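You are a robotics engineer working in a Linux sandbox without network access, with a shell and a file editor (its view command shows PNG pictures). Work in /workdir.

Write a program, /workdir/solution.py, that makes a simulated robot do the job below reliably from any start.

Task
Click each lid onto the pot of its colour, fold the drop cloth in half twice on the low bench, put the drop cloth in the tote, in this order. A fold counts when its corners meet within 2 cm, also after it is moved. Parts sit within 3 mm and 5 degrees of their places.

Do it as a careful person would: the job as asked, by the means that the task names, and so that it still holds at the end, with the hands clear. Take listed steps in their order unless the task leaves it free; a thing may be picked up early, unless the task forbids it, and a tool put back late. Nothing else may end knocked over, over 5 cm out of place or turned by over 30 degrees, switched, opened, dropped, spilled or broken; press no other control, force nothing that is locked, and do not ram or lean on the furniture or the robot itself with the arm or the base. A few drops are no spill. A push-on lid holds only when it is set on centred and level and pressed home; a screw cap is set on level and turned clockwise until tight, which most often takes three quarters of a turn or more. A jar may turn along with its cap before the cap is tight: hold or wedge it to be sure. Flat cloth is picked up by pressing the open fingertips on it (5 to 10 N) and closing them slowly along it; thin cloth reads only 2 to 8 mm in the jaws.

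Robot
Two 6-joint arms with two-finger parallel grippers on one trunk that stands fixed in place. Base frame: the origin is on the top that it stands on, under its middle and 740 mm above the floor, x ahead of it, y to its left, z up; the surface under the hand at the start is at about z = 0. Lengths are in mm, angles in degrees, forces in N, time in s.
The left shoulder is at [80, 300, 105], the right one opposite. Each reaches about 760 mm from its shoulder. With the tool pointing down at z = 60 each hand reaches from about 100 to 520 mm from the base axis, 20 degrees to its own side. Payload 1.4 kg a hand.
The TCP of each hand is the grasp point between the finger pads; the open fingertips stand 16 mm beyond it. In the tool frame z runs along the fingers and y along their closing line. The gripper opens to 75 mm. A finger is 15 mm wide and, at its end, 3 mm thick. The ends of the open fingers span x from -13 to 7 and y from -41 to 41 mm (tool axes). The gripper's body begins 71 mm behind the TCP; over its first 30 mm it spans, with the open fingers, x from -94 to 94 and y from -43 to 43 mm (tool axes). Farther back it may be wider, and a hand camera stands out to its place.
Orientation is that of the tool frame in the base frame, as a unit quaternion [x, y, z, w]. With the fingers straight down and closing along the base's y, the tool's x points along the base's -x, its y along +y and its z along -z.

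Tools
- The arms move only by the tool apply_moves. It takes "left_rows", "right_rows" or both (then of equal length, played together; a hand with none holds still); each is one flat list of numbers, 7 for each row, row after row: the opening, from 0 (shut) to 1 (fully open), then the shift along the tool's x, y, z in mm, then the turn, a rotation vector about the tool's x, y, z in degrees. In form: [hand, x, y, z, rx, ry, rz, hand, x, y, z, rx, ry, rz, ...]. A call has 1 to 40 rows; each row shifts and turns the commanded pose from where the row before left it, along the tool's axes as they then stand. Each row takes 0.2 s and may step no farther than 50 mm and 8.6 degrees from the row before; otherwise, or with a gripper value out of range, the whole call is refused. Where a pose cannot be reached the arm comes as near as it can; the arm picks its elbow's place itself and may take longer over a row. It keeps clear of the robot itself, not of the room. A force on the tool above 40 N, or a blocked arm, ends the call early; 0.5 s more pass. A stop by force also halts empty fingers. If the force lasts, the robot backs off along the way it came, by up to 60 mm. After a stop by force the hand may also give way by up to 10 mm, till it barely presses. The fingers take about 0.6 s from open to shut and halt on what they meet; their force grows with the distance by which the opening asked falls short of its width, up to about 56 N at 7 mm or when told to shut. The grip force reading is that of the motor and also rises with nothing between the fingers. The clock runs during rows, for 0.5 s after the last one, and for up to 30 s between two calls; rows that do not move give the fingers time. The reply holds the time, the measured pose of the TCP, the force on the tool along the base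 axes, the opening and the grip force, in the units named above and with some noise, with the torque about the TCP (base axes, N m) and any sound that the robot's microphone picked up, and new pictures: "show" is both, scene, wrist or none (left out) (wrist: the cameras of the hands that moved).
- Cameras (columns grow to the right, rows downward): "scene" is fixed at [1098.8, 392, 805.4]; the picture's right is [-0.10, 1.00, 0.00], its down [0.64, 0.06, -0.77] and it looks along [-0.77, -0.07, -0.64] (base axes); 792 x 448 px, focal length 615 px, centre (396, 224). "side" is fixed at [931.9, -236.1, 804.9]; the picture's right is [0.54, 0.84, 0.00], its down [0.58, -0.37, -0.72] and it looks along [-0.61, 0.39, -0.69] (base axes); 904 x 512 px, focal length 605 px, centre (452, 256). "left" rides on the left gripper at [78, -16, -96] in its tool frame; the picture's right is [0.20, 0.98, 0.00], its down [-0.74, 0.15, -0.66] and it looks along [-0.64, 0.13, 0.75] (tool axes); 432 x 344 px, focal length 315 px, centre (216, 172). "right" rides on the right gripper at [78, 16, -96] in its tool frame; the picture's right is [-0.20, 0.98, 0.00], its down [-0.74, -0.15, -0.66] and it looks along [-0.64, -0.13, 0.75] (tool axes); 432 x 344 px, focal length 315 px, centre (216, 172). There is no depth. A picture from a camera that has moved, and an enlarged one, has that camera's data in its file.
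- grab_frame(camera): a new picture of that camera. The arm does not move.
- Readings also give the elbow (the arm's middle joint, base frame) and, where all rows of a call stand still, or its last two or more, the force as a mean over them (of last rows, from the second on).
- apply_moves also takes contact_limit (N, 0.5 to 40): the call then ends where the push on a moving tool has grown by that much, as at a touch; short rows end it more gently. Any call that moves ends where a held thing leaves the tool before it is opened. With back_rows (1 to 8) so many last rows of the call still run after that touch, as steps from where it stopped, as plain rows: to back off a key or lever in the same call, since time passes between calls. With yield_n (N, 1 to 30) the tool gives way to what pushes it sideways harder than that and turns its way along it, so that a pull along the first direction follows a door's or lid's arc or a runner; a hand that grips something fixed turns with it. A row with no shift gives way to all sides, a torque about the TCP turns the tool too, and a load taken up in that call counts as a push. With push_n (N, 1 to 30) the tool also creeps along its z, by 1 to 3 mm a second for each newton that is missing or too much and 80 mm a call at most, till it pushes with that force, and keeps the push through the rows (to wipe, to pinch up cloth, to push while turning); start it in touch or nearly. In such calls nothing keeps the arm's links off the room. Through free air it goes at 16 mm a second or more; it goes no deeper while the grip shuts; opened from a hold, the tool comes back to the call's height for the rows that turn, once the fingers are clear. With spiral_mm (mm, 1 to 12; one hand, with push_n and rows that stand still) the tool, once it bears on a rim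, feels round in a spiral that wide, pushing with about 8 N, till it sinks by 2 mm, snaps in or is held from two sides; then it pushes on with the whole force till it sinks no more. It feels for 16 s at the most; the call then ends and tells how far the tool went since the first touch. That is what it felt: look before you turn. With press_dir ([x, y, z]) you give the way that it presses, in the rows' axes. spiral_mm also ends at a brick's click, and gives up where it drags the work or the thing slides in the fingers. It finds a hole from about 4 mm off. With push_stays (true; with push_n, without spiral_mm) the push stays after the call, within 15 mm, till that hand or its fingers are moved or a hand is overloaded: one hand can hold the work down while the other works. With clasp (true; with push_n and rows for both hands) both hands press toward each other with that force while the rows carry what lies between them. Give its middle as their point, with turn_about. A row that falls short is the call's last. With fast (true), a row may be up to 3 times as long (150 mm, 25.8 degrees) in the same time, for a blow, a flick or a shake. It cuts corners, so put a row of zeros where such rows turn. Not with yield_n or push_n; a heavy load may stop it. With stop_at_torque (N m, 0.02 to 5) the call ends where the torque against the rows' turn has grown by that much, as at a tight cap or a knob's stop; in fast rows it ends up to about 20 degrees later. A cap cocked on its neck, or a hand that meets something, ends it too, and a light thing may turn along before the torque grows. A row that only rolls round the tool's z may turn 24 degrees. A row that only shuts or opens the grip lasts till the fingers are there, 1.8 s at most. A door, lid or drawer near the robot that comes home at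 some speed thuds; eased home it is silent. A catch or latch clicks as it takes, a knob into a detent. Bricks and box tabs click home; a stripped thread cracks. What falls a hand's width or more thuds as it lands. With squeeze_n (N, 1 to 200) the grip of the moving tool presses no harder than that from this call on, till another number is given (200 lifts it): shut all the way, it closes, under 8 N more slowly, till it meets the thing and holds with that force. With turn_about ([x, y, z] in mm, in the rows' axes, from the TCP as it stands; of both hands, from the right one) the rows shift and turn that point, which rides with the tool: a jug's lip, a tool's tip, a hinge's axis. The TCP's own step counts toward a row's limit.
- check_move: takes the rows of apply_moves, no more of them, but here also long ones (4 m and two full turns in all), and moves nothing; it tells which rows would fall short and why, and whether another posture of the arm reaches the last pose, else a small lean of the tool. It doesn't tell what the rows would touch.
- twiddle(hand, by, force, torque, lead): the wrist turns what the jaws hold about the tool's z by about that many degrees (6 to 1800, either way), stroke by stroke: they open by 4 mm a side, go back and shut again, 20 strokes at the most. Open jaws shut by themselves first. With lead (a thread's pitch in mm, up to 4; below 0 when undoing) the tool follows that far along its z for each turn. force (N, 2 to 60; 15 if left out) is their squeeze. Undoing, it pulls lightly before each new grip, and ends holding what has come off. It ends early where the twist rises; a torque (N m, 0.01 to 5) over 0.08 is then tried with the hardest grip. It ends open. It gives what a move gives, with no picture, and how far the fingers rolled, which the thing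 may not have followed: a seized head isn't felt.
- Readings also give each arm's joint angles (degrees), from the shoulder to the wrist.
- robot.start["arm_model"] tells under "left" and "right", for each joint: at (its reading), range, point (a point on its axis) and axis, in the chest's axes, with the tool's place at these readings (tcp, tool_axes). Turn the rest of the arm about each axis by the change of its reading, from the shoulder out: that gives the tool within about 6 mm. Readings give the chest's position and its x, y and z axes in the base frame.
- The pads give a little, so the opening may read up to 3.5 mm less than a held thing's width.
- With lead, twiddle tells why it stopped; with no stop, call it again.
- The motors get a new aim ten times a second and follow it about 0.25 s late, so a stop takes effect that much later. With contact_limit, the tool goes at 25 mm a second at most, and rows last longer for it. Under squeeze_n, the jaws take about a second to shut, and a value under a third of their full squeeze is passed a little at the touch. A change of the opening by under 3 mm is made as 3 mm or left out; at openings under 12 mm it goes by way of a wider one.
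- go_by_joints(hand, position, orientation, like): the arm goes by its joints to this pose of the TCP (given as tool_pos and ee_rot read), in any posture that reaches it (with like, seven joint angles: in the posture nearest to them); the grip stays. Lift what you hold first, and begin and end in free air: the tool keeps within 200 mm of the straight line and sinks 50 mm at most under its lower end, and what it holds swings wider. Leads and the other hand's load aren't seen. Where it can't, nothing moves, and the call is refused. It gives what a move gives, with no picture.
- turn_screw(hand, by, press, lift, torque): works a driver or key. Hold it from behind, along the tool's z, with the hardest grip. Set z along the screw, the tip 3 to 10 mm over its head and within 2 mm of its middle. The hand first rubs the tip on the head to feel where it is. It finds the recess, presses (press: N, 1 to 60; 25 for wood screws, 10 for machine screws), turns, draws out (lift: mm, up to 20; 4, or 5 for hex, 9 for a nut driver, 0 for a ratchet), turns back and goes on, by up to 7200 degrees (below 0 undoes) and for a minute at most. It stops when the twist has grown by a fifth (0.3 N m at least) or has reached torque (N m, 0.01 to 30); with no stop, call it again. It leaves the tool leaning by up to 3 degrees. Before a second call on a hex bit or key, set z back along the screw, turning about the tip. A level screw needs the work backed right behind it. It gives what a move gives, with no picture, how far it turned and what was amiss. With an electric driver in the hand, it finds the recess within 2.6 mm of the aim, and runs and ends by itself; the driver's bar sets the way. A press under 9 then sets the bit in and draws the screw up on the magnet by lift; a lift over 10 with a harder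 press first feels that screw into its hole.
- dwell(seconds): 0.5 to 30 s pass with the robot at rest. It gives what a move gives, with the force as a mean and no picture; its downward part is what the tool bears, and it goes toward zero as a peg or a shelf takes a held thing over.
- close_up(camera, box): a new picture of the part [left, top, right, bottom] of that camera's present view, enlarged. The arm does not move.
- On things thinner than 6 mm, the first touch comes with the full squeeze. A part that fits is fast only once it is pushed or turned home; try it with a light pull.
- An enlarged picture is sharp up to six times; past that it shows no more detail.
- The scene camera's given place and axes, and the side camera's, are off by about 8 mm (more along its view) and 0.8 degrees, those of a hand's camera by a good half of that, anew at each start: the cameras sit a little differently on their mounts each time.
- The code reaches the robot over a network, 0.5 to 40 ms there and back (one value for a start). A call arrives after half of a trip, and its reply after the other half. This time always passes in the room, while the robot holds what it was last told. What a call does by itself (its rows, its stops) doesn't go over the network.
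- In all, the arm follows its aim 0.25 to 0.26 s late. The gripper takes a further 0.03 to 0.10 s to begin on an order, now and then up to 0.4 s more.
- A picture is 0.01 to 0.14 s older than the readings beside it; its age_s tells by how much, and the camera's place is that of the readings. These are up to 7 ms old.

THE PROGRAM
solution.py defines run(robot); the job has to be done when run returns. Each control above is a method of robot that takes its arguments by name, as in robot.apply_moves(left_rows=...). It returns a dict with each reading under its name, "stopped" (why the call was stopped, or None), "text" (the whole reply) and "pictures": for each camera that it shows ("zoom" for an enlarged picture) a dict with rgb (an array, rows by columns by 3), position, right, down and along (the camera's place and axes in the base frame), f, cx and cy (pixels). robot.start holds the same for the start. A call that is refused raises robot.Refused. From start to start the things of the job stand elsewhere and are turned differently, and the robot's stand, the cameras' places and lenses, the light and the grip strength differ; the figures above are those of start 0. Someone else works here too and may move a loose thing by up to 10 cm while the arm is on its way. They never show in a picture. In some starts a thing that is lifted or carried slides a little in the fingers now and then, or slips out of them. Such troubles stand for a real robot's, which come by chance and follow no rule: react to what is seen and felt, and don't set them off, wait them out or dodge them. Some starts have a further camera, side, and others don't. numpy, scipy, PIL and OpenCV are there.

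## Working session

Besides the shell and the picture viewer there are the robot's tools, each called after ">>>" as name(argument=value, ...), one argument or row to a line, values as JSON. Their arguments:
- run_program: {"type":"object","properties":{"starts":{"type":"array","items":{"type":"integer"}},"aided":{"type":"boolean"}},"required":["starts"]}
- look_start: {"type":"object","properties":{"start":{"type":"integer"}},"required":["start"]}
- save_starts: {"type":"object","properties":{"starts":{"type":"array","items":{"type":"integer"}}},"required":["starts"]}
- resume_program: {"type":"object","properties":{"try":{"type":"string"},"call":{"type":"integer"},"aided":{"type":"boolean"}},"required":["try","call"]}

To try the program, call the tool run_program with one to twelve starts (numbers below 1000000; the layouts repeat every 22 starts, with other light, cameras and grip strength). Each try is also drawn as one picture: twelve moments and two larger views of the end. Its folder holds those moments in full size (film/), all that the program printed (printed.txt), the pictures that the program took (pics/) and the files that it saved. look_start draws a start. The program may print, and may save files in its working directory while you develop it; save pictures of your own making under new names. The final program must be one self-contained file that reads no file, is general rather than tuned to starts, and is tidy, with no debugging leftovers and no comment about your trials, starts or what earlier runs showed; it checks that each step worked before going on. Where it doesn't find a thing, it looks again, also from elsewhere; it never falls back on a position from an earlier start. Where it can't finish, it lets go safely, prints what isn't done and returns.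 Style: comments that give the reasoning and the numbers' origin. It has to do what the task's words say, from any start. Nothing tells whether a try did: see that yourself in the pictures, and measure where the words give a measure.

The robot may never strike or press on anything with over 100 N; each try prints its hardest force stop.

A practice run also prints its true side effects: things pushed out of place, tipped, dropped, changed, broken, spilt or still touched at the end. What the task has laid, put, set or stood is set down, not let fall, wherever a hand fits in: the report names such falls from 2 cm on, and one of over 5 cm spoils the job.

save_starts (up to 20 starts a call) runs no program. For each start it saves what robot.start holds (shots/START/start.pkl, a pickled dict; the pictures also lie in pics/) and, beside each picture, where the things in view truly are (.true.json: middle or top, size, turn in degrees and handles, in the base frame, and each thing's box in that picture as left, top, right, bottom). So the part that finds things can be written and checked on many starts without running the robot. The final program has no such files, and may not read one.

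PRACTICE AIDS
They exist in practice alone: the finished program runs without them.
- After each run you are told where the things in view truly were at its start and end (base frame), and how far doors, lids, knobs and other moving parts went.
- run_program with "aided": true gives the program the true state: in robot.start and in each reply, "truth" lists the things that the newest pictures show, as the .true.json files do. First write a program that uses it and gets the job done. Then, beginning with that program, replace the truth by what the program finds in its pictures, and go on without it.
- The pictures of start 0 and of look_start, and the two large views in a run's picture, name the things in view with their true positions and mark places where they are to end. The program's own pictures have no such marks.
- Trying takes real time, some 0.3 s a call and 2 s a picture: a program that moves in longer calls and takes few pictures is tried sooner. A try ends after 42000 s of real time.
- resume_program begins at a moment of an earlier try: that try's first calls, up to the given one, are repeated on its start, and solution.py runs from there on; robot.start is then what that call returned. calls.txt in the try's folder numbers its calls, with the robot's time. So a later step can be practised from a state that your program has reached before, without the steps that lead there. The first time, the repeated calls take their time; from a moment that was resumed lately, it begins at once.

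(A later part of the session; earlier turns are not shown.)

View /workdir/view/a.png

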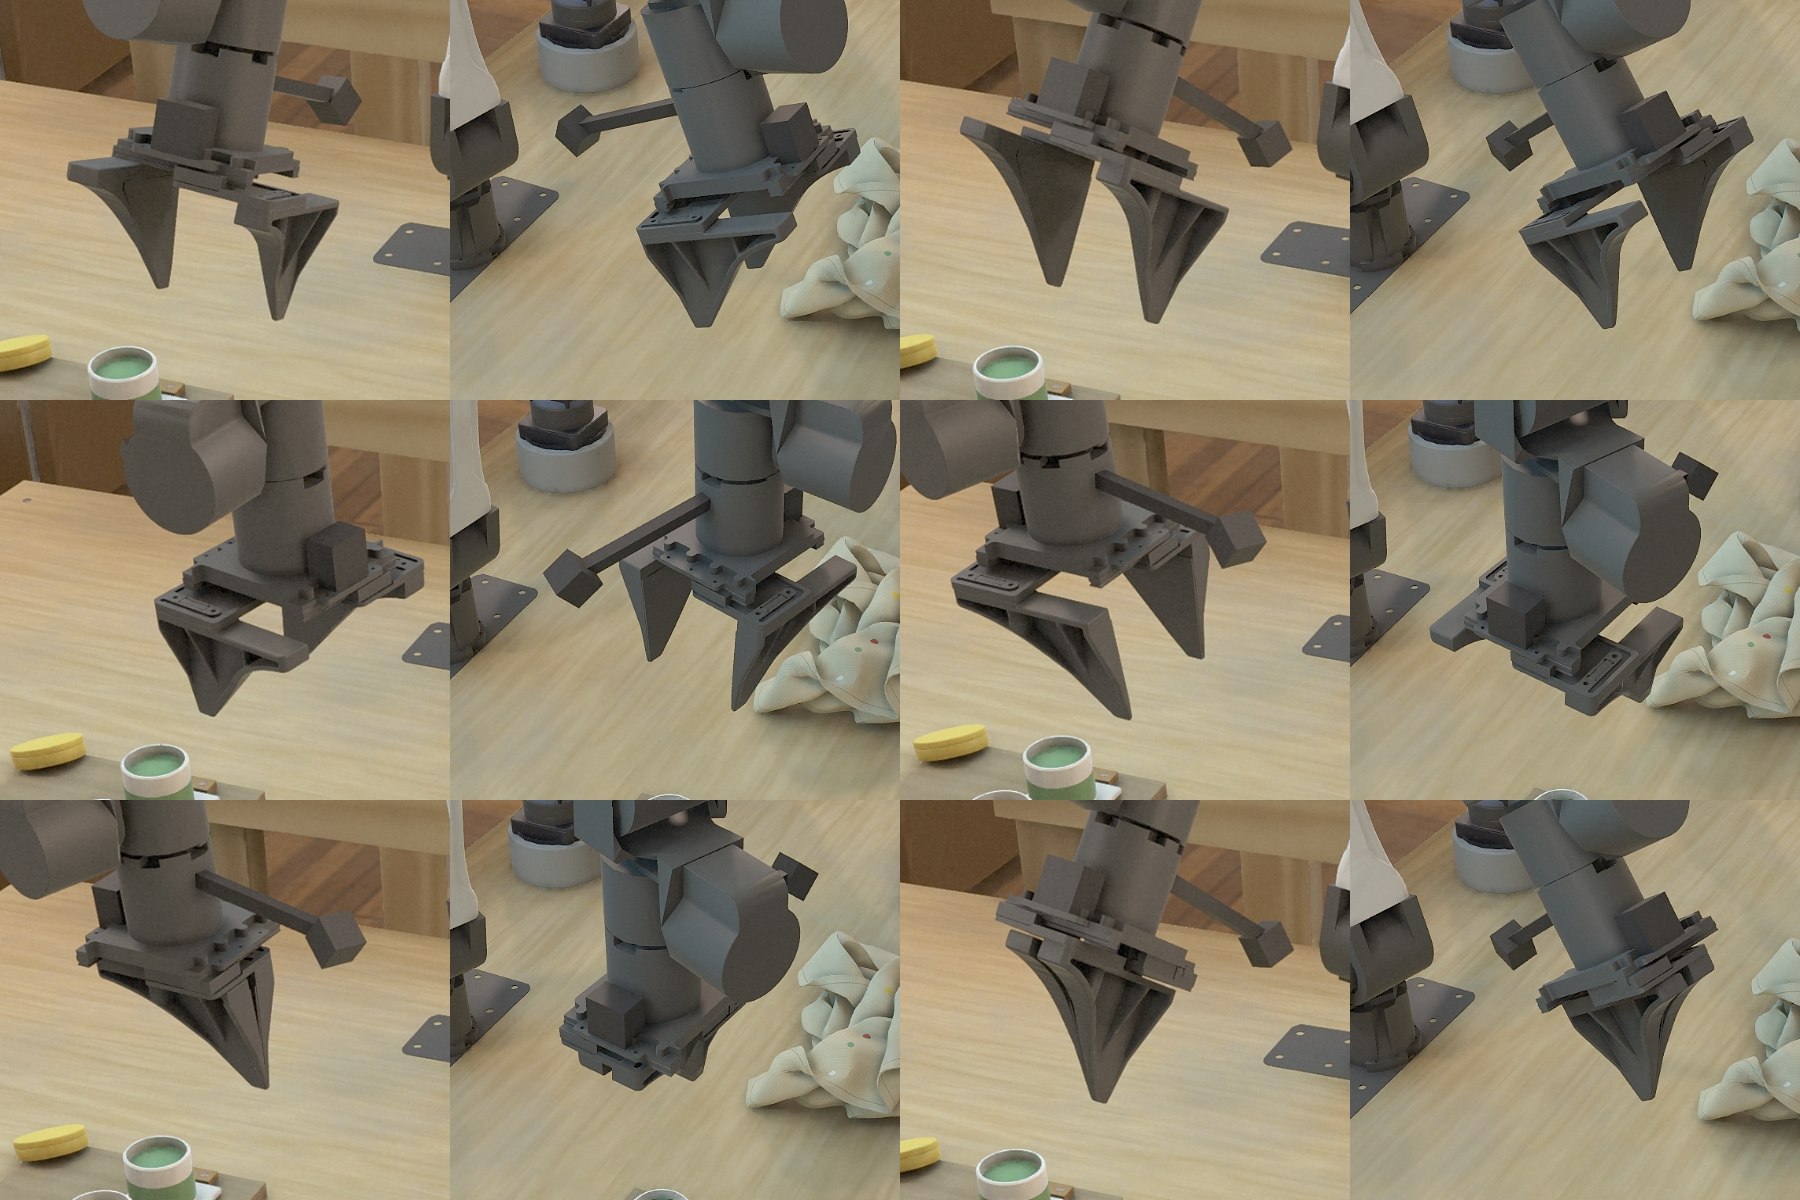

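```bash
cat > /workdir/solution.py <<'E'
import sys,pickle; sys.path.insert(0,'/workdir/dev')
from rob import *
from cam import *
def run(robot):
    b=Bot(robot);log=[]
    np.set_printoptions(precision=2)
    board=[t for t in b.truth if t['name']=='paint pot board'][0]['centre']
    hands=['right','left'] if board[1]>-200 else ['right']
    rng=np.random.default_rng(1)
    for h in hands:
        s=SIDE[h];home=b.cmd[h]
        b.go(h,[380,s*290,150],tool(0,20,0))
        for base in (([300,s*280,140],tool(0,20,0)),([560,s*280,160],tool(0,45,0))):
            b.go(h,*base);q0=ik(h,*base)
            for sg in (1,-1,1,-1):
                dq=np.radians([3,3,-3,3,3,3])*sg
                b.go(h,*fk(h,q0+dq),step=4,turn=1);b.play({h:[[1,0,0,0,0,0,0]]*2})
                print(h,sg,np.degrees(q0+dq-ik(h,*b.pose(h))),np.degrees(q0+dq-canon(h,b.last[h+'_joint angles'])))
        n=0
        while n<16:
            tgt=np.array([board[0]+rng.uniform(-60,60),board[1]+rng.uniform(-20,20),25])
            az=np.degrees(np.arctan2(tgt[1]-s*300,tgt[0]-60))
            R=tool(az+rng.uniform(-70,70),rng.uniform(-10,30),az+rng.uniform(-40,40))
            c=np.array([78,-16*s,-96.]);a=np.array([-.64,.13*s,.75])
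            p=tgt-R@(c+a*rng.uniform(200,330))+R@[0,0,0]
            p=p+R@np.array([-.74,.15*s,-.66])*50
            if p[2]<120 or margin(h,p,R)<4: continue
            p0,R0=b.cmd[h]
            if min(margin(h,p0+(p-p0)*t,R0@Ro.from_rotvec(Ro.from_matrix(R0.T@R).as_rotvec()*t).as_matrix()) for t in np.linspace(0,1,12))<1: continue
            b.go(h,p,R);b.play({h:[[1,0,0,0,0,0,0]]*2})
            pic=b.pic(h);log.append((h,b.pose(h),b.cmd[h],b.last[h+'_joint angles'],pic));n+=1
        b.go(h,[380,s*290,150],tool(0,20,0));b.go(h,[250,s*400,150],tool(s*20,20,s*20))
    fixed=[]
    for c in('scene','side'):
        V=View(robot.start['pictures'][c])
        fixed.append(b.pic(c,V.box(cube(board,[160,90,40]))))
    pickle.dump((log,fixed,b.truth),open('log.pkl','wb'))
E
```

```text
(no output)
```

>>> run_program(
  starts=[9,6,18],
  aided=true,
)

```text
start 9: the program ran to its end; ended at 185 s after 140 calls; force stops 0; side effects: none; picture: runs/006_start9/film.png
truly, at the start (base frame, mm): pot lid middle [405.0, -89.0, 19.0], turned 90.0 degrees; pot lid middle [485.0, -89.0, 19.0], turned 90.0 degrees; pot lid middle [245.0, -89.0, 19.0], turned 90.0 degrees; pot lid middle [325.0, -89.0, 19.0], turned 90.0 degrees; drop cloth middle [347.0, 281.0, 31.0], its own corners [[258.0, 375.0, 1.0], [332.0, 285.0, 1.0], [293.0, 169.0, 6.0], [442.0, 280.0, 37.0]], 15% lying open; low bench top [200.0, 330.0, 0.0], turned 90.0 degrees; tote top [365.0, 694.0, 4.0], turned 95.0 degrees; paint pot board middle [365.0, -35.0, 9.0], turned 90.0 degrees; paint pot strip middle [365.0, 1.0, 33.0], turned 90.0 degrees; tote middle [365.0, 694.0, 30.0], turned 95.0 degrees
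truly, at the end (base frame, mm): pot lid middle [405.0, -89.0, 19.0], turned 90.0 degrees; pot lid middle [485.0, -89.0, 19.0], turned 90.0 degrees; pot lid middle [245.0, -89.0, 19.0], turned 90.0 degrees; pot lid middle [325.0, -89.0, 19.0], turned 90.0 degrees; drop cloth middle [347.0, 281.0, 31.0], its own corners [[258.0, 375.0, 1.0], [332.0, 285.0, 1.0], [293.0, 169.0, 6.0], [442.0, 280.0, 37.0]], 15% lying open; low bench top [200.0, 330.0, 0.0], turned 90.0 degrees; tote top [365.0, 694.0, 4.0], turned 95.0 degrees; tote middle [365.0, 694.0, 30.0], turned 95.0 degrees; paint pot board middle [365.0, -35.0, 9.0], turned 90.0 degrees; paint pot strip middle [365.0, 1.0, 33.0], turned 90.0 degrees
right 1 [ 0.35  0.63 -1.    0.72  0.41  0.17] [ 0.29  0.66 -1.03  0.84  0.46  0.31]
right -1 [-0.1  -0.3   0.7  -0.83 -0.79 -0.76] [-0.11 -0.24  0.67 -0.86 -0.84 -0.79]
right 1 [ 0.22  0.49 -0.93  0.77  0.8   0.35] [ 0.19  0.36 -0.83  0.74  0.86  0.41]
right -1 [-0.29 -0.63  0.67 -0.72 -0.72 -0.47] [-0.21 -0.64  0.67 -0.66 -0.74 -0.49]
right 1 [ 0.38  1.31 -1.21  0.94  0.63  0.55] [ 0.37  1.34 -1.23  1.03  0.64  0.64]
right -1 [-0.35 -1.47  1.15 -1.46 -0.71 -0.67] [-0.33 -1.46  1.17 -1.47 -0.66 -0.66]
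right 1 [ 0.3   1.24 -1.21  0.91  0.68  0.61] [ 0.27  1.24 -1.23  0.93  0.74  0.64]
right -1 [-0.27 -1.44  0.62 -1.21 -0.62 -0.65] [-0.33 -1.46  0.67 -1.17 -0.56 -0.66]
left 1 [ 0.17  0.54 -1.02  0.78  0.76  0.67] [ 0.21  0.56 -1.03  0.84  0.74  0.69]
left -1 [-0.04 -0.67  0.91 -1.03 -1.1  -0.69] [-0.09 -0.64  0.87 -0.96 -1.06 -0.61]
left 1 [ 0.22  0.72 -1.07  0.76  0.62  0.65] [ 0.21  0.66 -1.13  0.74  0.54  0.59]
left -1 [-0.48 -0.59  0.55 -0.72 -0.64 -0.57] [-0.49 -0.64  0.57 -0.76 -0.66 -0.61]
left 1 [ 0.24  1.11 -1.04  1.04  0.99  0.85] [ 0.23  1.14 -1.03  1.03  0.96  0.76]
left -1 [-0.27 -1.37  0.57 -0.83 -0.66 -0.47] [-0.27 -1.36  0.67 -0.97 -0.74 -0.44]
left 1 [ 0.37  1.26 -1.26  1.24  0.7   0.59] [ 0.33  1.34 -1.33  1.33  0.66  0.66]
left -1 [-0.34 -1.33  0.62 -1.07 -0.82 -0.34] [-0.27 -1.36  0.57 -1.07 -0.94 -0.44]

start 6: the program ran to its end; ended at 98 s after 71 calls; force stops 0; side effects: none; picture: runs/006_start6/film.png
truly, at the start (base frame, mm): pot lid middle [505.0, -539.0, 19.0], turned 90.0 degrees; pot lid middle [585.0, -539.0, 19.0], turned 90.0 degrees; pot lid middle [345.0, -539.0, 19.0], turned 90.0 degrees; pot lid middle [425.0, -539.0, 19.0], turned 90.0 degrees; drop cloth middle [420.0, -156.0, 30.0], its own corners [[355.0, -50.0, 1.0], [401.0, -169.0, 1.0], [360.0, -283.0, 15.0], [526.0, -175.0, 61.0]], 15% lying open; low bench top [300.0, -120.0, 0.0], turned 90.0 degrees; tote top [498.0, 195.0, 4.0], turned 97.0 degrees; tote middle [498.0, 195.0, 30.0], turned 97.0 degrees; paint pot board middle [465.0, -485.0, 9.0], turned 90.0 degrees; paint pot strip middle [465.0, -449.0, 33.0], turned 90.0 degrees
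truly, at the end (base frame, mm): pot lid middle [505.0, -539.0, 19.0], turned 90.0 degrees; pot lid middle [585.0, -539.0, 19.0], turned 90.0 degrees; pot lid middle [345.0, -539.0, 19.0], turned 90.0 degrees; pot lid middle [425.0, -539.0, 19.0], turned 90.0 degrees; drop cloth middle [420.0, -156.0, 30.0], its own corners [[355.0, -50.0, 1.0], [401.0, -169.0, 1.0], [360.0, -283.0, 15.0], [526.0, -175.0, 61.0]], 15% lying open; low bench top [300.0, -120.0, 0.0], turned 90.0 degrees; tote top [498.0, 195.0, 4.0], turned 97.0 degrees; tote middle [498.0, 195.0, 30.0], turned 97.0 degrees; paint pot strip middle [465.0, -449.0, 33.0], turned 90.0 degrees; paint pot board middle [465.0, -485.0, 9.0], turned 90.0 degrees
right 1 [ 0.3   0.27 -0.91  0.63  0.74  0.98] [ 0.39  0.36 -1.03  0.74  0.66  0.91]
right -1 [-0.21 -0.77  0.81 -0.73 -0.61 -0.45] [-0.21 -0.84  0.87 -0.76 -0.64 -0.49]
right 1 [ 0.21  0.44 -1.    0.76  0.87  0.82] [ 0.19  0.46 -1.03  0.74  0.86  0.81]
right -1 [-0.16 -0.86  0.65 -0.47 -0.52 -0.52] [-0.11 -0.74  0.57 -0.46 -0.54 -0.59]
right 1 [ 0.42  0.99 -0.79  0.59  0.68  0.74] [ 0.37  0.94 -0.83  0.63  0.64  0.74]
right -1 [-0.25 -1.95  1.39 -1.48 -0.18 -0.74] [-0.23 -1.96  1.47 -1.57 -0.16 -0.76]
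right 1 [ 0.25  1.19 -0.79  0.89  0.73  0.64] [ 0.27  1.14 -0.63  0.73  0.74  0.64]
right -1 [-0.11 -2.03  1.53 -1.79 -0.5  -0.74] [-0.13 -1.96  1.37 -1.57 -0.46 -0.76]

start 18: the program ran to its end; ended at 181 s after 140 calls; force stops 0; side effects: none; picture: runs/006_start18/film.png
truly, at the start (base frame, mm): pot lid middle [405.0, -139.0, 19.0], turned 90.0 degrees; pot lid middle [485.0, -139.0, 19.0], turned 90.0 degrees; pot lid middle [237.0, -127.0, 19.0], turned -55.0 degrees; pot lid middle [325.0, -139.0, 19.0], turned 90.0 degrees; drop cloth middle [343.0, 194.0, 27.0], its own corners [[284.0, 318.0, 1.0], [334.0, 214.0, 1.0], [248.0, 104.0, 9.0], [379.0, 140.0, 71.0]], 17% lying open; low bench top [200.0, 280.0, 0.0], turned 90.0 degrees; tote top [326.0, 707.0, 4.0], turned 87.0 degrees; paint pot board middle [365.0, -85.0, 9.0], turned 90.0 degrees; paint pot strip middle [365.0, -49.0, 33.0], turned 90.0 degrees; tote middle [326.0, 707.0, 30.0], turned 87.0 degrees
truly, at the end (base frame, mm): pot lid middle [405.0, -139.0, 19.0], turned 90.0 degrees; pot lid middle [485.0, -139.0, 19.0], turned 90.0 degrees; pot lid middle [237.0, -127.0, 19.0], turned -55.0 degrees; pot lid middle [325.0, -139.0, 19.0], turned 90.0 degrees; drop cloth middle [343.0, 194.0, 27.0], its own corners [[284.0, 318.0, 1.0], [334.0, 214.0, 1.0], [248.0, 104.0, 9.0], [379.0, 140.0, 71.0]], 17% lying open; low bench top [200.0, 280.0, 0.0], turned 90.0 degrees; tote top [326.0, 707.0, 4.0], turned 87.0 degrees; tote middle [326.0, 707.0, 30.0], turned 87.0 degrees; paint pot board middle [365.0, -85.0, 9.0], turned 90.0 degrees; paint pot strip middle [365.0, -49.0, 33.0], turned 90.0 degrees
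right 1 [ 0.28  0.48 -1.07  0.57  0.68  0.55] [ 0.29  0.56 -1.13  0.64  0.56  0.51]
right -1 [-0.23 -0.72  0.51 -0.47 -0.6  -0.43] [-0.21 -0.64  0.47 -0.46 -0.64 -0.49]
right 1 [ 0.25  0.43 -1.08  0.77  0.36  0.63] [ 0.19  0.46 -1.13  0.84  0.36  0.71]
right -1 [-0.37 -0.26  0.51 -0.72 -0.47 -0.56] [-0.41 -0.24  0.47 -0.66 -0.44 -0.69]
right 1 [ 0.38  0.85 -0.51  0.45  0.52  0.6 ] [ 0.37  0.94 -0.63  0.43  0.54  0.54]
right -1 [-0.22 -1.77  1.03 -1.3  -0.52 -0.37] [-0.23 -1.76  1.07 -1.27 -0.56 -0.46]
right 1 [ 0.34  1.31 -1.09  0.93  0.41  0.56] [ 0.37  1.24 -1.03  0.83  0.44  0.54]
right -1 [-0.09 -1.63  0.89 -0.92 -0.95 -0.7 ] [-0.13 -1.56  0.87 -0.87 -0.86 -0.66]
left 1 [ 0.33  0.64 -0.99  0.53  0.74  0.63] [ 0.31  0.66 -1.03  0.54  0.64  0.59]
left -1 [-0.5  -0.7   0.85 -1.   -0.36 -0.38] [-0.49 -0.74  0.97 -1.06 -0.36 -0.31]
left 1 [ 0.38  0.82 -1.02  0.49  0.6   0.61] [ 0.41  0.86 -1.13  0.54  0.64  0.69]
left -1 [-0.51 -0.87  1.12 -1.09 -0.24 -0.39] [-0.59 -0.94  1.17 -1.16 -0.16 -0.21]
left 1 [ 0.08  1.33 -1.09  0.65  0.87  0.68] [ 0.03  1.34 -1.13  0.73  0.86  0.66]
left -1 [-0.44 -1.48  0.62 -0.9  -0.41 -0.66] [-0.47 -1.56  0.67 -0.97 -0.34 -0.64]
left 1 [ 0.07  1.16 -1.01  0.48  0.89  0.67] [ 0.13  1.24 -1.13  0.63  0.86  0.76]
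left -1 [-0.4  -1.12  0.01 -0.26 -0.52 -0.27] [-0.37 -1.16  0.07 -0.37 -0.54 -0.24]
```

```bash
cd /workdir/dev; python3 - <<'E'
from cam import *
import pickle
log,fixed,truth=pickle.load(open('../runs/006_start9/log.pkl','rb'))
log2,fixed,truth=pickle.load(open('../runs/006_start6/log.pkl','rb'))
sheet([l[4]['rgb'] for l in log[:4]+log[16:20]+log2[:4]],4,'../view/a.png')
E
```

```text
(no output)
```

View /workdir/view/a.png

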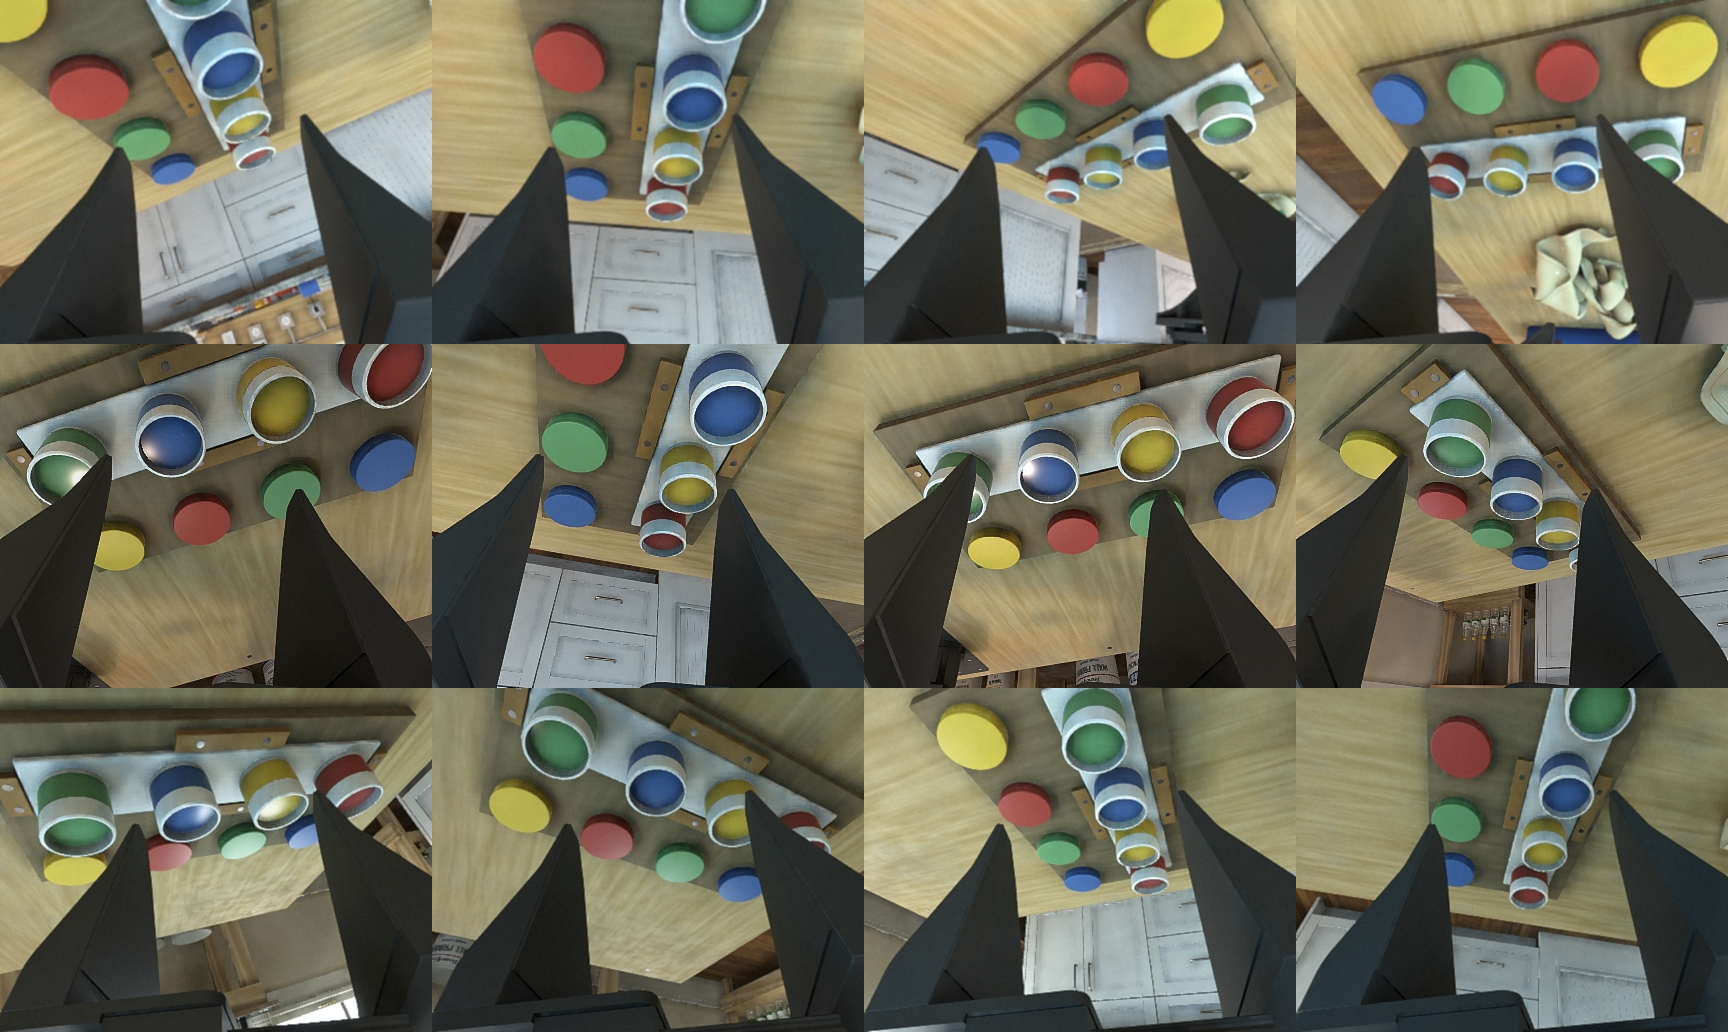

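```bash
cd /workdir/dev; cat > pots0.py <<'E'
import numpy as np, cv2
from scipy.ndimage import map_coordinates
from scipy.optimize import least_squares
from cam import *
from kin import *
COL={'red':(358,22,.40),'yellow':(52,11,.55),'green':(135,40,.28),'blue':(220,22,.42)}
def score(rgb):
    hsv=cv2.cvtColor(cv2.GaussianBlur(rgb.astype(np.float32)/255,(0,0),.7),cv2.COLOR_RGB2HSV)
    out={}
    for k,(h,w,s) in COL.items():
        dh=np.abs((hsv[...,0]-h+180)%360-180)
        out[k]=np.clip(2-dh/w*1.3,0,1)*np.clip((hsv[...,1]-s)/.25+.5,0,1)*np.clip((hsv[...,2]-.08)/.08,0,1)
    return out
G=dict(ro=22.,ri=19.5,zr=54.,zb1=38.,zb0=16.,zp=44.,rl=25.,zt=25.,z0=12.)
ANG=np.linspace(0,2*np.pi,48,endpoint=False);U=np.c_[np.cos(ANG),np.sin(ANG),0*ANG];Z=np.array([0,0,1.])
def curves(c,kind,xy,g):
    "points, 3D direction from the coloured side out, id"
    o=np.array([xy[0],xy[1],0.]);d=c-o;d=d/np.linalg.norm(d[:2]);f=U[:,:2]@d[:2]
    if kind=='lid':
        return [('rl','zt',f<-.15,Z*0+0,1),('rl','z0',f>.3,Z*0,1)]
    return [('ri','zr',f>.45,Z*0,1),('ri','zp',f<-.3,Z*0,1),('ro','zb1',f>.35,Z,0),('ro','zb0',f>.35,-Z,0)]
def hidden(P,c,objs,me):
    bad=np.zeros(len(P),bool)
    for j,(col,kind,xy) in enumerate(objs):
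        if j==me: continue
        r,z1=(27,26) if kind=='lid' else (24,55)
        d=c-P;t1=np.clip((z1-P[:,2])/d[:,2],0,None)
        t=np.clip(((np.array(xy)-P[:,:2])*d[:,:2]).sum(1)/(d[:,:2]**2).sum(1),0,t1)
        bad|=(np.linalg.norm(P[:,:2]+d[:,:2]*t[:,None]-xy,axis=1)<r)&(t1>0)
    return bad
def match(v,S,objs,g,rng):
    out=[];H,W=v.rgb.shape[:2];ts=np.arange(-rng-2,rng+2.01,.5)
    dark=cv2.dilate((v.rgb.max(2)<45).astype(np.uint8),np.ones((3,3)))
    for j,(col,kind,xy) in enumerate(objs):
        for rk,zk,m,dz,dr in curves(v.c,kind,xy,g):
            u=U[m];P=np.array([*xy,g[zk]])+g[rk]*u
            if not len(P): continue
            a=v.px(P);t=v.px(P+np.cross(Z,u)*.1)-a;n=np.c_[t[:,1],-t[:,0]];n/=np.linalg.norm(n,axis=1)[:,None]
            n*=np.sign(((v.px(P+(dz+dr*u)*.1)-a)*n).sum(1))[:,None]
            ok=(a[:,0]>3)&(a[:,0]<W-4)&(a[:,1]>3)&(a[:,1]<H-4)&~hidden(P,v.c,objs,j)
            q=a[:,None]+ts[None,:,None]*n[:,None]
            pr=map_coordinates(S[col],[q[...,1],q[...,0]],order=1,mode='nearest')
            dr_=pr[:,:-6]-pr[:,6:];tt=ts[3:-3];k=(dr_*(1-.3*(tt/rng)**2)).argmax(1)
            for i in np.where(ok&(dr_[np.arange(len(k)),k]>.4))[0]:
                w=np.clip(pr[i,k[i]:k[i]+6]-pr[i,k[i]+1:k[i]+7],0,None);s=(w*(ts[k[i]:k[i]+6]+.25)).sum()/w.sum()
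                e=a[i]+s*n[i];o=np.clip(np.round(e+3*n[i]).astype(int),0,[W-1,H-1])
                if dark[o[1],o[0]]: continue
                out.append((j,rk,zk,u[i],e,n[i]))
    return out
def moved(v,x):
    w=View.__new__(View);w.__dict__=dict(v.__dict__);w.c=v.c+x[:3];w.M=v.M@Ro.from_rotvec(np.radians(x[3:6])).as_matrix().T;return w
def resid(v,m,objs,g):
    P=np.array([[*objs[j][2],g[zk]]+g[rk]*u for j,rk,zk,u,e,n in m]);E=np.array([k[4] for k in m]);N=np.array([k[5] for k in m])
    return ((v.px(P)-E)*N).sum(1)
def coarse(v,S,objs,g,R=60):
    H,W=v.rgb.shape[:2];tot=0
    for col in COL:
        t=np.zeros((H,W),np.float32)
        for c,kind,xy in objs:
            if c!=col: continue
            for r,zs in ([(25,(12,25))] if kind=='lid' else [(17,(46,)),(20,(18,30))]):
                P=np.vstack([np.array([*xy,z])+r*U for z in zs]);cv2.fillConvexPoly(t,cv2.convexHull(np.clip(v.px(P),-2000,2000).astype(np.int32)),1)
        tot=tot+cv2.matchTemplate(cv2.copyMakeBorder(S[col].astype(np.float32),R,R,R,R,0),t,cv2.TM_CCORR)
    dy,dx=np.array(np.unravel_index(tot.argmax(),tot.shape))-R
    rv=v.M.T@np.array([dy,-dx,0])/v.f
    return moved(v,np.r_[0,0,0,np.degrees(rv)])
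def pnp(v,objs,g,rngs=(14,10,6,4,3,2),prior=(30,10)):
    S=score(v.rgb);v=coarse(v,S,objs,g)
    for rng in rngs:
        m=match(v,S,objs,g,rng)
        if len(m)<30: return None,m,9
        r=least_squares(lambda x:np.r_[resid(moved(v,x),m,objs,g),x[:3]/prior[0],x[3:]/prior[1]],np.zeros(6),loss='soft_l1',f_scale=rng/5)
        v=moved(v,r.x)
    return v,m,np.median(np.abs(r.fun))
def objects(truth):
    L=sorted([t['centre'] for t in truth if t['name']=='pot lid']);s=[t for t in truth if t['name']=='paint pot strip'][0]['centre']
    return [(c,'lid',np.array(l[:2])) for c,l in zip(('yellow','red','green','blue'),L)]+[(c,'pot',np.array([s[0]+d,s[1]])) for c,d in zip(('green','blue','yellow','red'),(-105,-35,35,105))]
def draw(v,m,objs,g,k=2):
    im=cv2.resize(v.rgb,None,fx=k,fy=k)
    for j,rk,zk,u,e,n in m:
        cv2.circle(im,tuple(np.round((e+.5)*k-.5).astype(int)),1,(255,0,255),-1)
    for j,(col,kind,xy) in enumerate(objs):
        for rk,zk,mm,_,_ in curves(v.c,kind,xy,g):
            for a in v.px(np.array([*xy,g[zk]])+g[rk]*U[mm]): cv2.circle(im,tuple(np.round((a+.5)*k-.5).astype(int)),1,(0,255,255),-1)
    return im
E
python3 - <<'E'
from pots0 import *
import pickle
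np.set_printoptions(precision=2,suppress=True,linewidth=170)
data=[]
g=dict(G)
for s in (9,6,18):
    log,fixed,truth=pickle.load(open(f'../runs/006_start{s}/log.pkl','rb'))
    from sys import path;path.insert(0,'..');from truth import things
    objs=objects(things(s))
    for p in fixed:
        v,m,e=pnp(View(p),objs,g,prior=(8,2));print(s,len(m),e,v.c-p['position']);data.append([v,objs,score(v.rgb)])
keys=['ro','ri','zb1','zb0','zp','rl','z0']
for it in range(4):
    ms=[match(v,S,o,g,6) for v,o,S in data]
    def f(x):
        gg=dict(g);gg.update(zip(keys,x[:7]));sp=x[7]
        out=[]
        for i,((v,o,S),m) in enumerate(zip(data,ms)):
            cx=(o[4][2][0]+o[7][2][0])/2
            o=[(c,k,xy if k=='lid' else np.array([cx+(xy[0]-cx)*sp,xy[1]])) for c,k,xy in o]
            out+= [resid(moved(v,x[8+6*i:14+6*i]),m,o,gg),x[8+6*i:11+6*i]/8]
        return np.concatenate(out)
    r=least_squares(f,np.r_[[g[k] for k in keys],1,np.zeros(6*len(data))],loss='soft_l1',f_scale=.7)
    g.update(zip(keys,r.x[:7]));print(r.x[:8],np.median(abs(r.fun)))
    for i,d in enumerate(data): d[0]=moved(d[0],r.x[8+6*i:14+6*i])
sheet([draw(v,m,o,g,1) for (v,o,S),m in list(zip(data,ms))[:4]],2,'../view/a.png')
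E
```

```text
9 328 0.7134050159784893 [-20.95  46.89  22.31]
9 361 0.5793595414021295 [-12.65  19.05  31.09]
6 372 0.6303067663853064 [ -7.02  13.74 -17.65]
6 375 0.6548493845836031 [-6.4  10.26  6.84]
18 289 0.5596368785976285 [-5.79 25.59  6.19]
18 126 0.345349906086054 [12.98 33.13 72.8 ]
[21.24 18.51 38.2  20.98 46.13 24.61 13.09  1.  ] 0.3559785305749431
[21.26 18.47 38.4  21.26 46.42 24.65 13.48  1.  ] 0.36326840314562964
[21.25 18.48 38.39 21.26 46.4  24.66 13.5   1.  ] 0.3643785308842638
[21.24 18.48 38.38 21.25 46.38 24.65 13.48  1.  ] 0.36539796476215247
```

View /workdir/view/a.png

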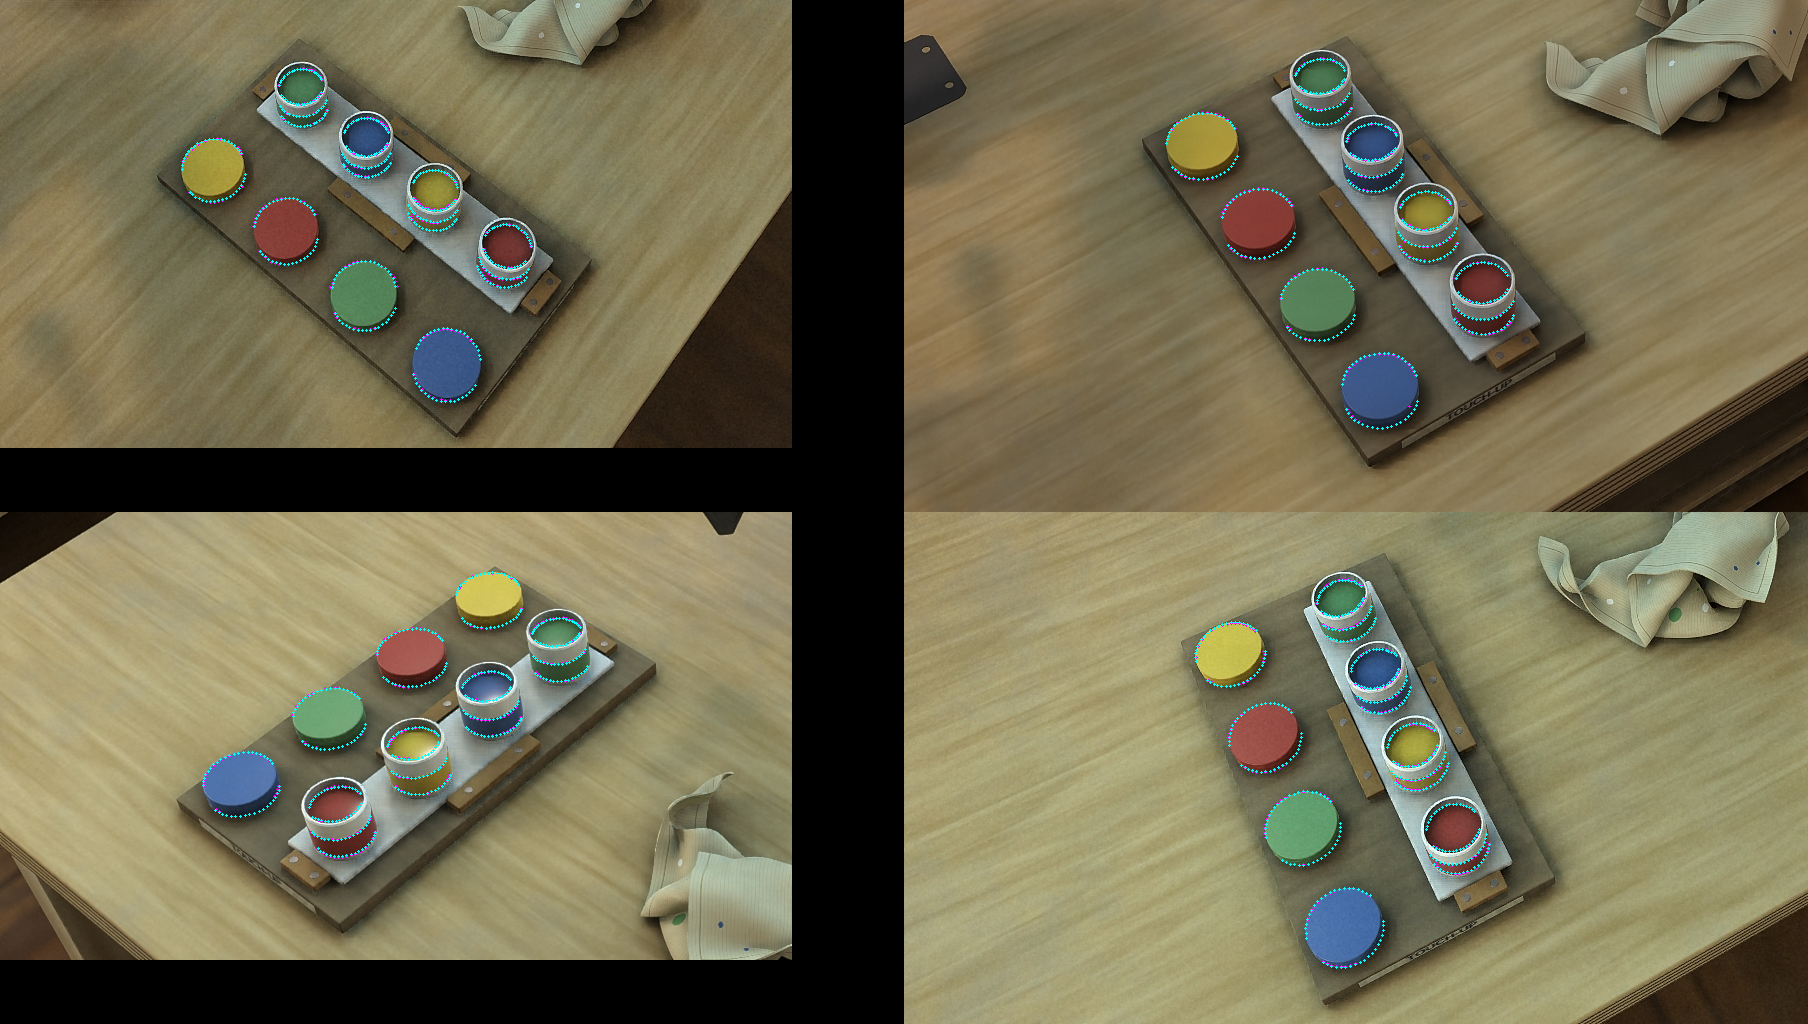

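```bash
cd /workdir/dev; cat > an1.py <<'E'
from pots0 import *
import pickle,sys
sys.path.insert(0,'..');from truth import things
np.set_printoptions(precision=2,suppress=True,linewidth=170)
g=dict(G);g.update(ro=21.25,ri=18.5,zb1=38.4,zb0=21.25,zp=46.4,rl=24.7,z0=13.4)
res={};ims=[]
for s in (9,6,18):
    log,fixed,truth=pickle.load(open(f'../runs/006_start{s}/log.pkl','rb'))
    objs=objects(things(s))
    for h,(p,R),cmd,q,pic in log:
        v0=View(pic);v,m,e=pnp(v0,objs,g,prior=(50,20))
        if v is None: print('fail');continue
        rv=Ro.from_matrix(v.M.T@v0.M).as_rotvec();tcp=v.c+Ro.from_rotvec(rv).apply(p-v0.c)
        if s==9: print(s,h,len(m),round(e,2),'cam',v.c-v0.c,'rot',np.degrees(rv),'tcp',tcp-p,np.degrees(ik(h,p,R)).round())
        res.setdefault((s,h),[]).append(dict(p=p,R=R,cmd=cmd,v0=v0,v=v,m=m,e=e,objs=objs,q=q))
pickle.dump((res,g),open('pnp.pkl','wb'))
E
time python3 an1.py
```

```text
9 right 243 0.55 cam [ 4.54  3.98 -9.04] rot [-3.07 -2.99 -0.94] tcp [ 7.24 -0.77 -2.76] [ 51.  -3.  19. -44. -10. -56.]
9 right 312 0.43 cam [-0.52  4.62 -9.41] rot [-3.31 -3.72  0.38] tcp [ 4.6   0.67 -3.6 ] [ 49.  18. -12. -13.  -5. -33.]
9 right 325 0.4 cam [0.15 7.51 0.35] rot [-4.38 -2.34 -0.56] tcp [ 3.45  1.93 -2.15] [ 36. -14.  19. -25.   4.  19.]
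9 right 397 0.54 cam [-5.24  6.19  4.27] rot [-3.92 -2.92 -0.49] tcp [-0.25  0.16  0.31] [ 36.   7.  -4. -14.   1.  49.]
9 right 359 0.51 cam [-1.24  7.91 -1.89] rot [-3.43 -4.03 -0.8 ] tcp [ 4.67  2.85 -1.81] [ 58. -11.  18. -24. -12.  17.]
9 right 289 0.47 cam [-4.76  4.89  4.39] rot [-4.32 -2.36 -1.02] tcp [-0.41 -0.04 -2.63] [ 29.  -9.  23. -32.  16.  61.]
9 right 336 0.42 cam [-2.22  7.34  1.43] rot [-4.5  -2.57 -0.95] tcp [ 2.22  0.97 -2.33] [ 35.   0.  15. -31.  11.  25.]
9 right 356 0.49 cam [-2.1   6.39 -0.11] rot [-3.13 -4.05 -1.11] tcp [ 4.25  1.58 -0.49] [ 61.  -9.  26. -38. -19.  30.]
9 right 312 0.36 cam [ 1.53  7.11 -6.67] rot [-4.02 -3.05 -0.38] tcp [ 5.53  1.61 -4.96] [ 45.  -4.  17. -31.   4. -15.]
9 right 252 0.69 cam [-2.32  8.12 -7.91] rot [-3.99 -3.18  0.09] tcp [ 2.42  2.28 -4.31] [ 38.  21. -16. -12.   2. -17.]
9 right 324 0.66 cam [-4.23  6.69  1.02] rot [-3.61 -3.49 -0.12] tcp [ 1.39  0.94 -0.6 ] [ 43.  26. -23.  -8.   0.  30.]
9 right 307 0.58 cam [-5.64  7.46  2.9 ] rot [-4.13 -2.5  -1.08] tcp [-0.99  1.53 -1.16] [ 31.   1.   6. -26.   4.  46.]
9 right 177 0.48 cam [ -0.36   4.12 -10.47] rot [-3.93 -3.12  0.38] tcp [ 4.36 -0.93 -3.09] [ 39.  24. -15. -18.  -4. -59.]
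9 right 229 0.79 cam [ 3.65  4.7  -9.33] rot [-3.46 -3.37 -0.58] tcp [ 6.81  0.25 -2.36] [ 52.   8.   2. -27. -16. -43.]
9 right 327 0.38 cam [  6.26   5.12 -11.57] rot [-2.93 -3.78 -0.93] tcp [10.26  0.36 -4.82] [ 61. -16.  20. -26. -11. -52.]
9 right 332 0.58 cam [-3.81  7.15  1.42] rot [-3.45 -3.61  0.41] tcp [ 1.33  1.94 -1.28] [ 47.  19. -13. -10.   1.  35.]
9 left 293 0.4 cam [13.8  -3.05 -3.42] rot [ 2.67  0.7  -1.17] tcp [11.    1.51 -7.08] [-54.  27. -22. -13.   6. -62.]
9 left 291 0.55 cam [  7.67  12.09 -10.98] rot [ 2.87  0.51 -1.75] tcp [  7.45  13.17 -11.03] [-51.  38. -42.  -7.   7.  55.]
9 left 337 0.29 cam [11.99 -4.2  -4.21] rot [ 2.52  0.85 -1.52] tcp [ 8.37  0.15 -7.76] [-47.  24. -20. -11.  -1. -67.]
9 left 346 0.32 cam [15.33  8.26 -5.85] rot [ 2.71  0.34 -1.04] tcp [13.73  9.88 -9.5 ] [-55.  -4.  15. -31.   1.   8.]
9 left 397 0.42 cam [13.4  8.5 -7.1] rot [ 2.88  0.02 -1.23] tcp [12.43 11.06 -9.34] [-55.   9. -11. -10.  -5.  25.]
9 left 403 0.37 cam [12.49 -1.35 -3.58] rot [ 2.43  0.6  -1.33] tcp [ 9.46  1.87 -7.65] [-50.   8.  -8. -11.  -2. -47.]
9 left 318 0.32 cam [13.27 -0.43 -3.07] rot [ 2.59  0.35 -1.  ] tcp [11.09  3.16 -7.46] [-51.  16.  -5. -24.  -4. -58.]
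9 left 267 0.35 cam [15.18 -0.96 -1.93] rot [ 3.17  0.71 -0.89] tcp [12.78  2.64 -7.62] [-54.  15.   5. -44.  13. -52.]
9 left 325 0.26 cam [12.   -2.86 -2.86] rot [ 2.67  0.69 -1.15] tcp [ 9.16  0.72 -7.28] [-49.   3.   4. -27.  10. -64.]
9 left 348 0.5 cam [14.59  7.39 -4.33] rot [ 2.84  0.36 -1.24] tcp [12.92  9.76 -7.47] [-51.  18. -15. -14.  -0.   9.]
9 left 317 0.41 cam [15.8   6.5  -4.95] rot [ 2.64  0.42 -0.78] tcp [14.32  7.83 -9.23] [-54.   3.  15. -43.   8.  -9.]
9 left 290 0.48 cam [  9.33   8.05 -10.38] rot [ 2.72  0.54 -1.26] tcp [  8.03   9.91 -12.37] [-42.  15.  -7. -29. -11.  39.]
9 left 349 0.38 cam [15.5   5.93 -4.28] rot [ 2.67  0.49 -1.02] tcp [13.64  8.4  -7.97] [-53.  18. -14. -16.  -1.   1.]
9 left 288 0.46 cam [ 11.93  14.13 -10.81] rot [ 3.11  0.04 -1.22] tcp [ 12.07  15.18 -10.42] [-59.  23. -17. -21.  16.  56.]
9 left 364 0.28 cam [15.03  4.56 -5.17] rot [ 2.64  0.37 -1.36] tcp [12.69  6.43 -9.2 ] [-51.   8.  -0. -23.  -2.  -9.]
9 left 357 0.38 cam [16.68  6.14 -3.59] rot [ 2.73  0.35 -0.84] tcp [15.23  7.68 -7.65] [-58.  -5.  17. -32.  16.  -9.]
real	0m32.045s
user	0m31.145s
sys	0m0.766s
```

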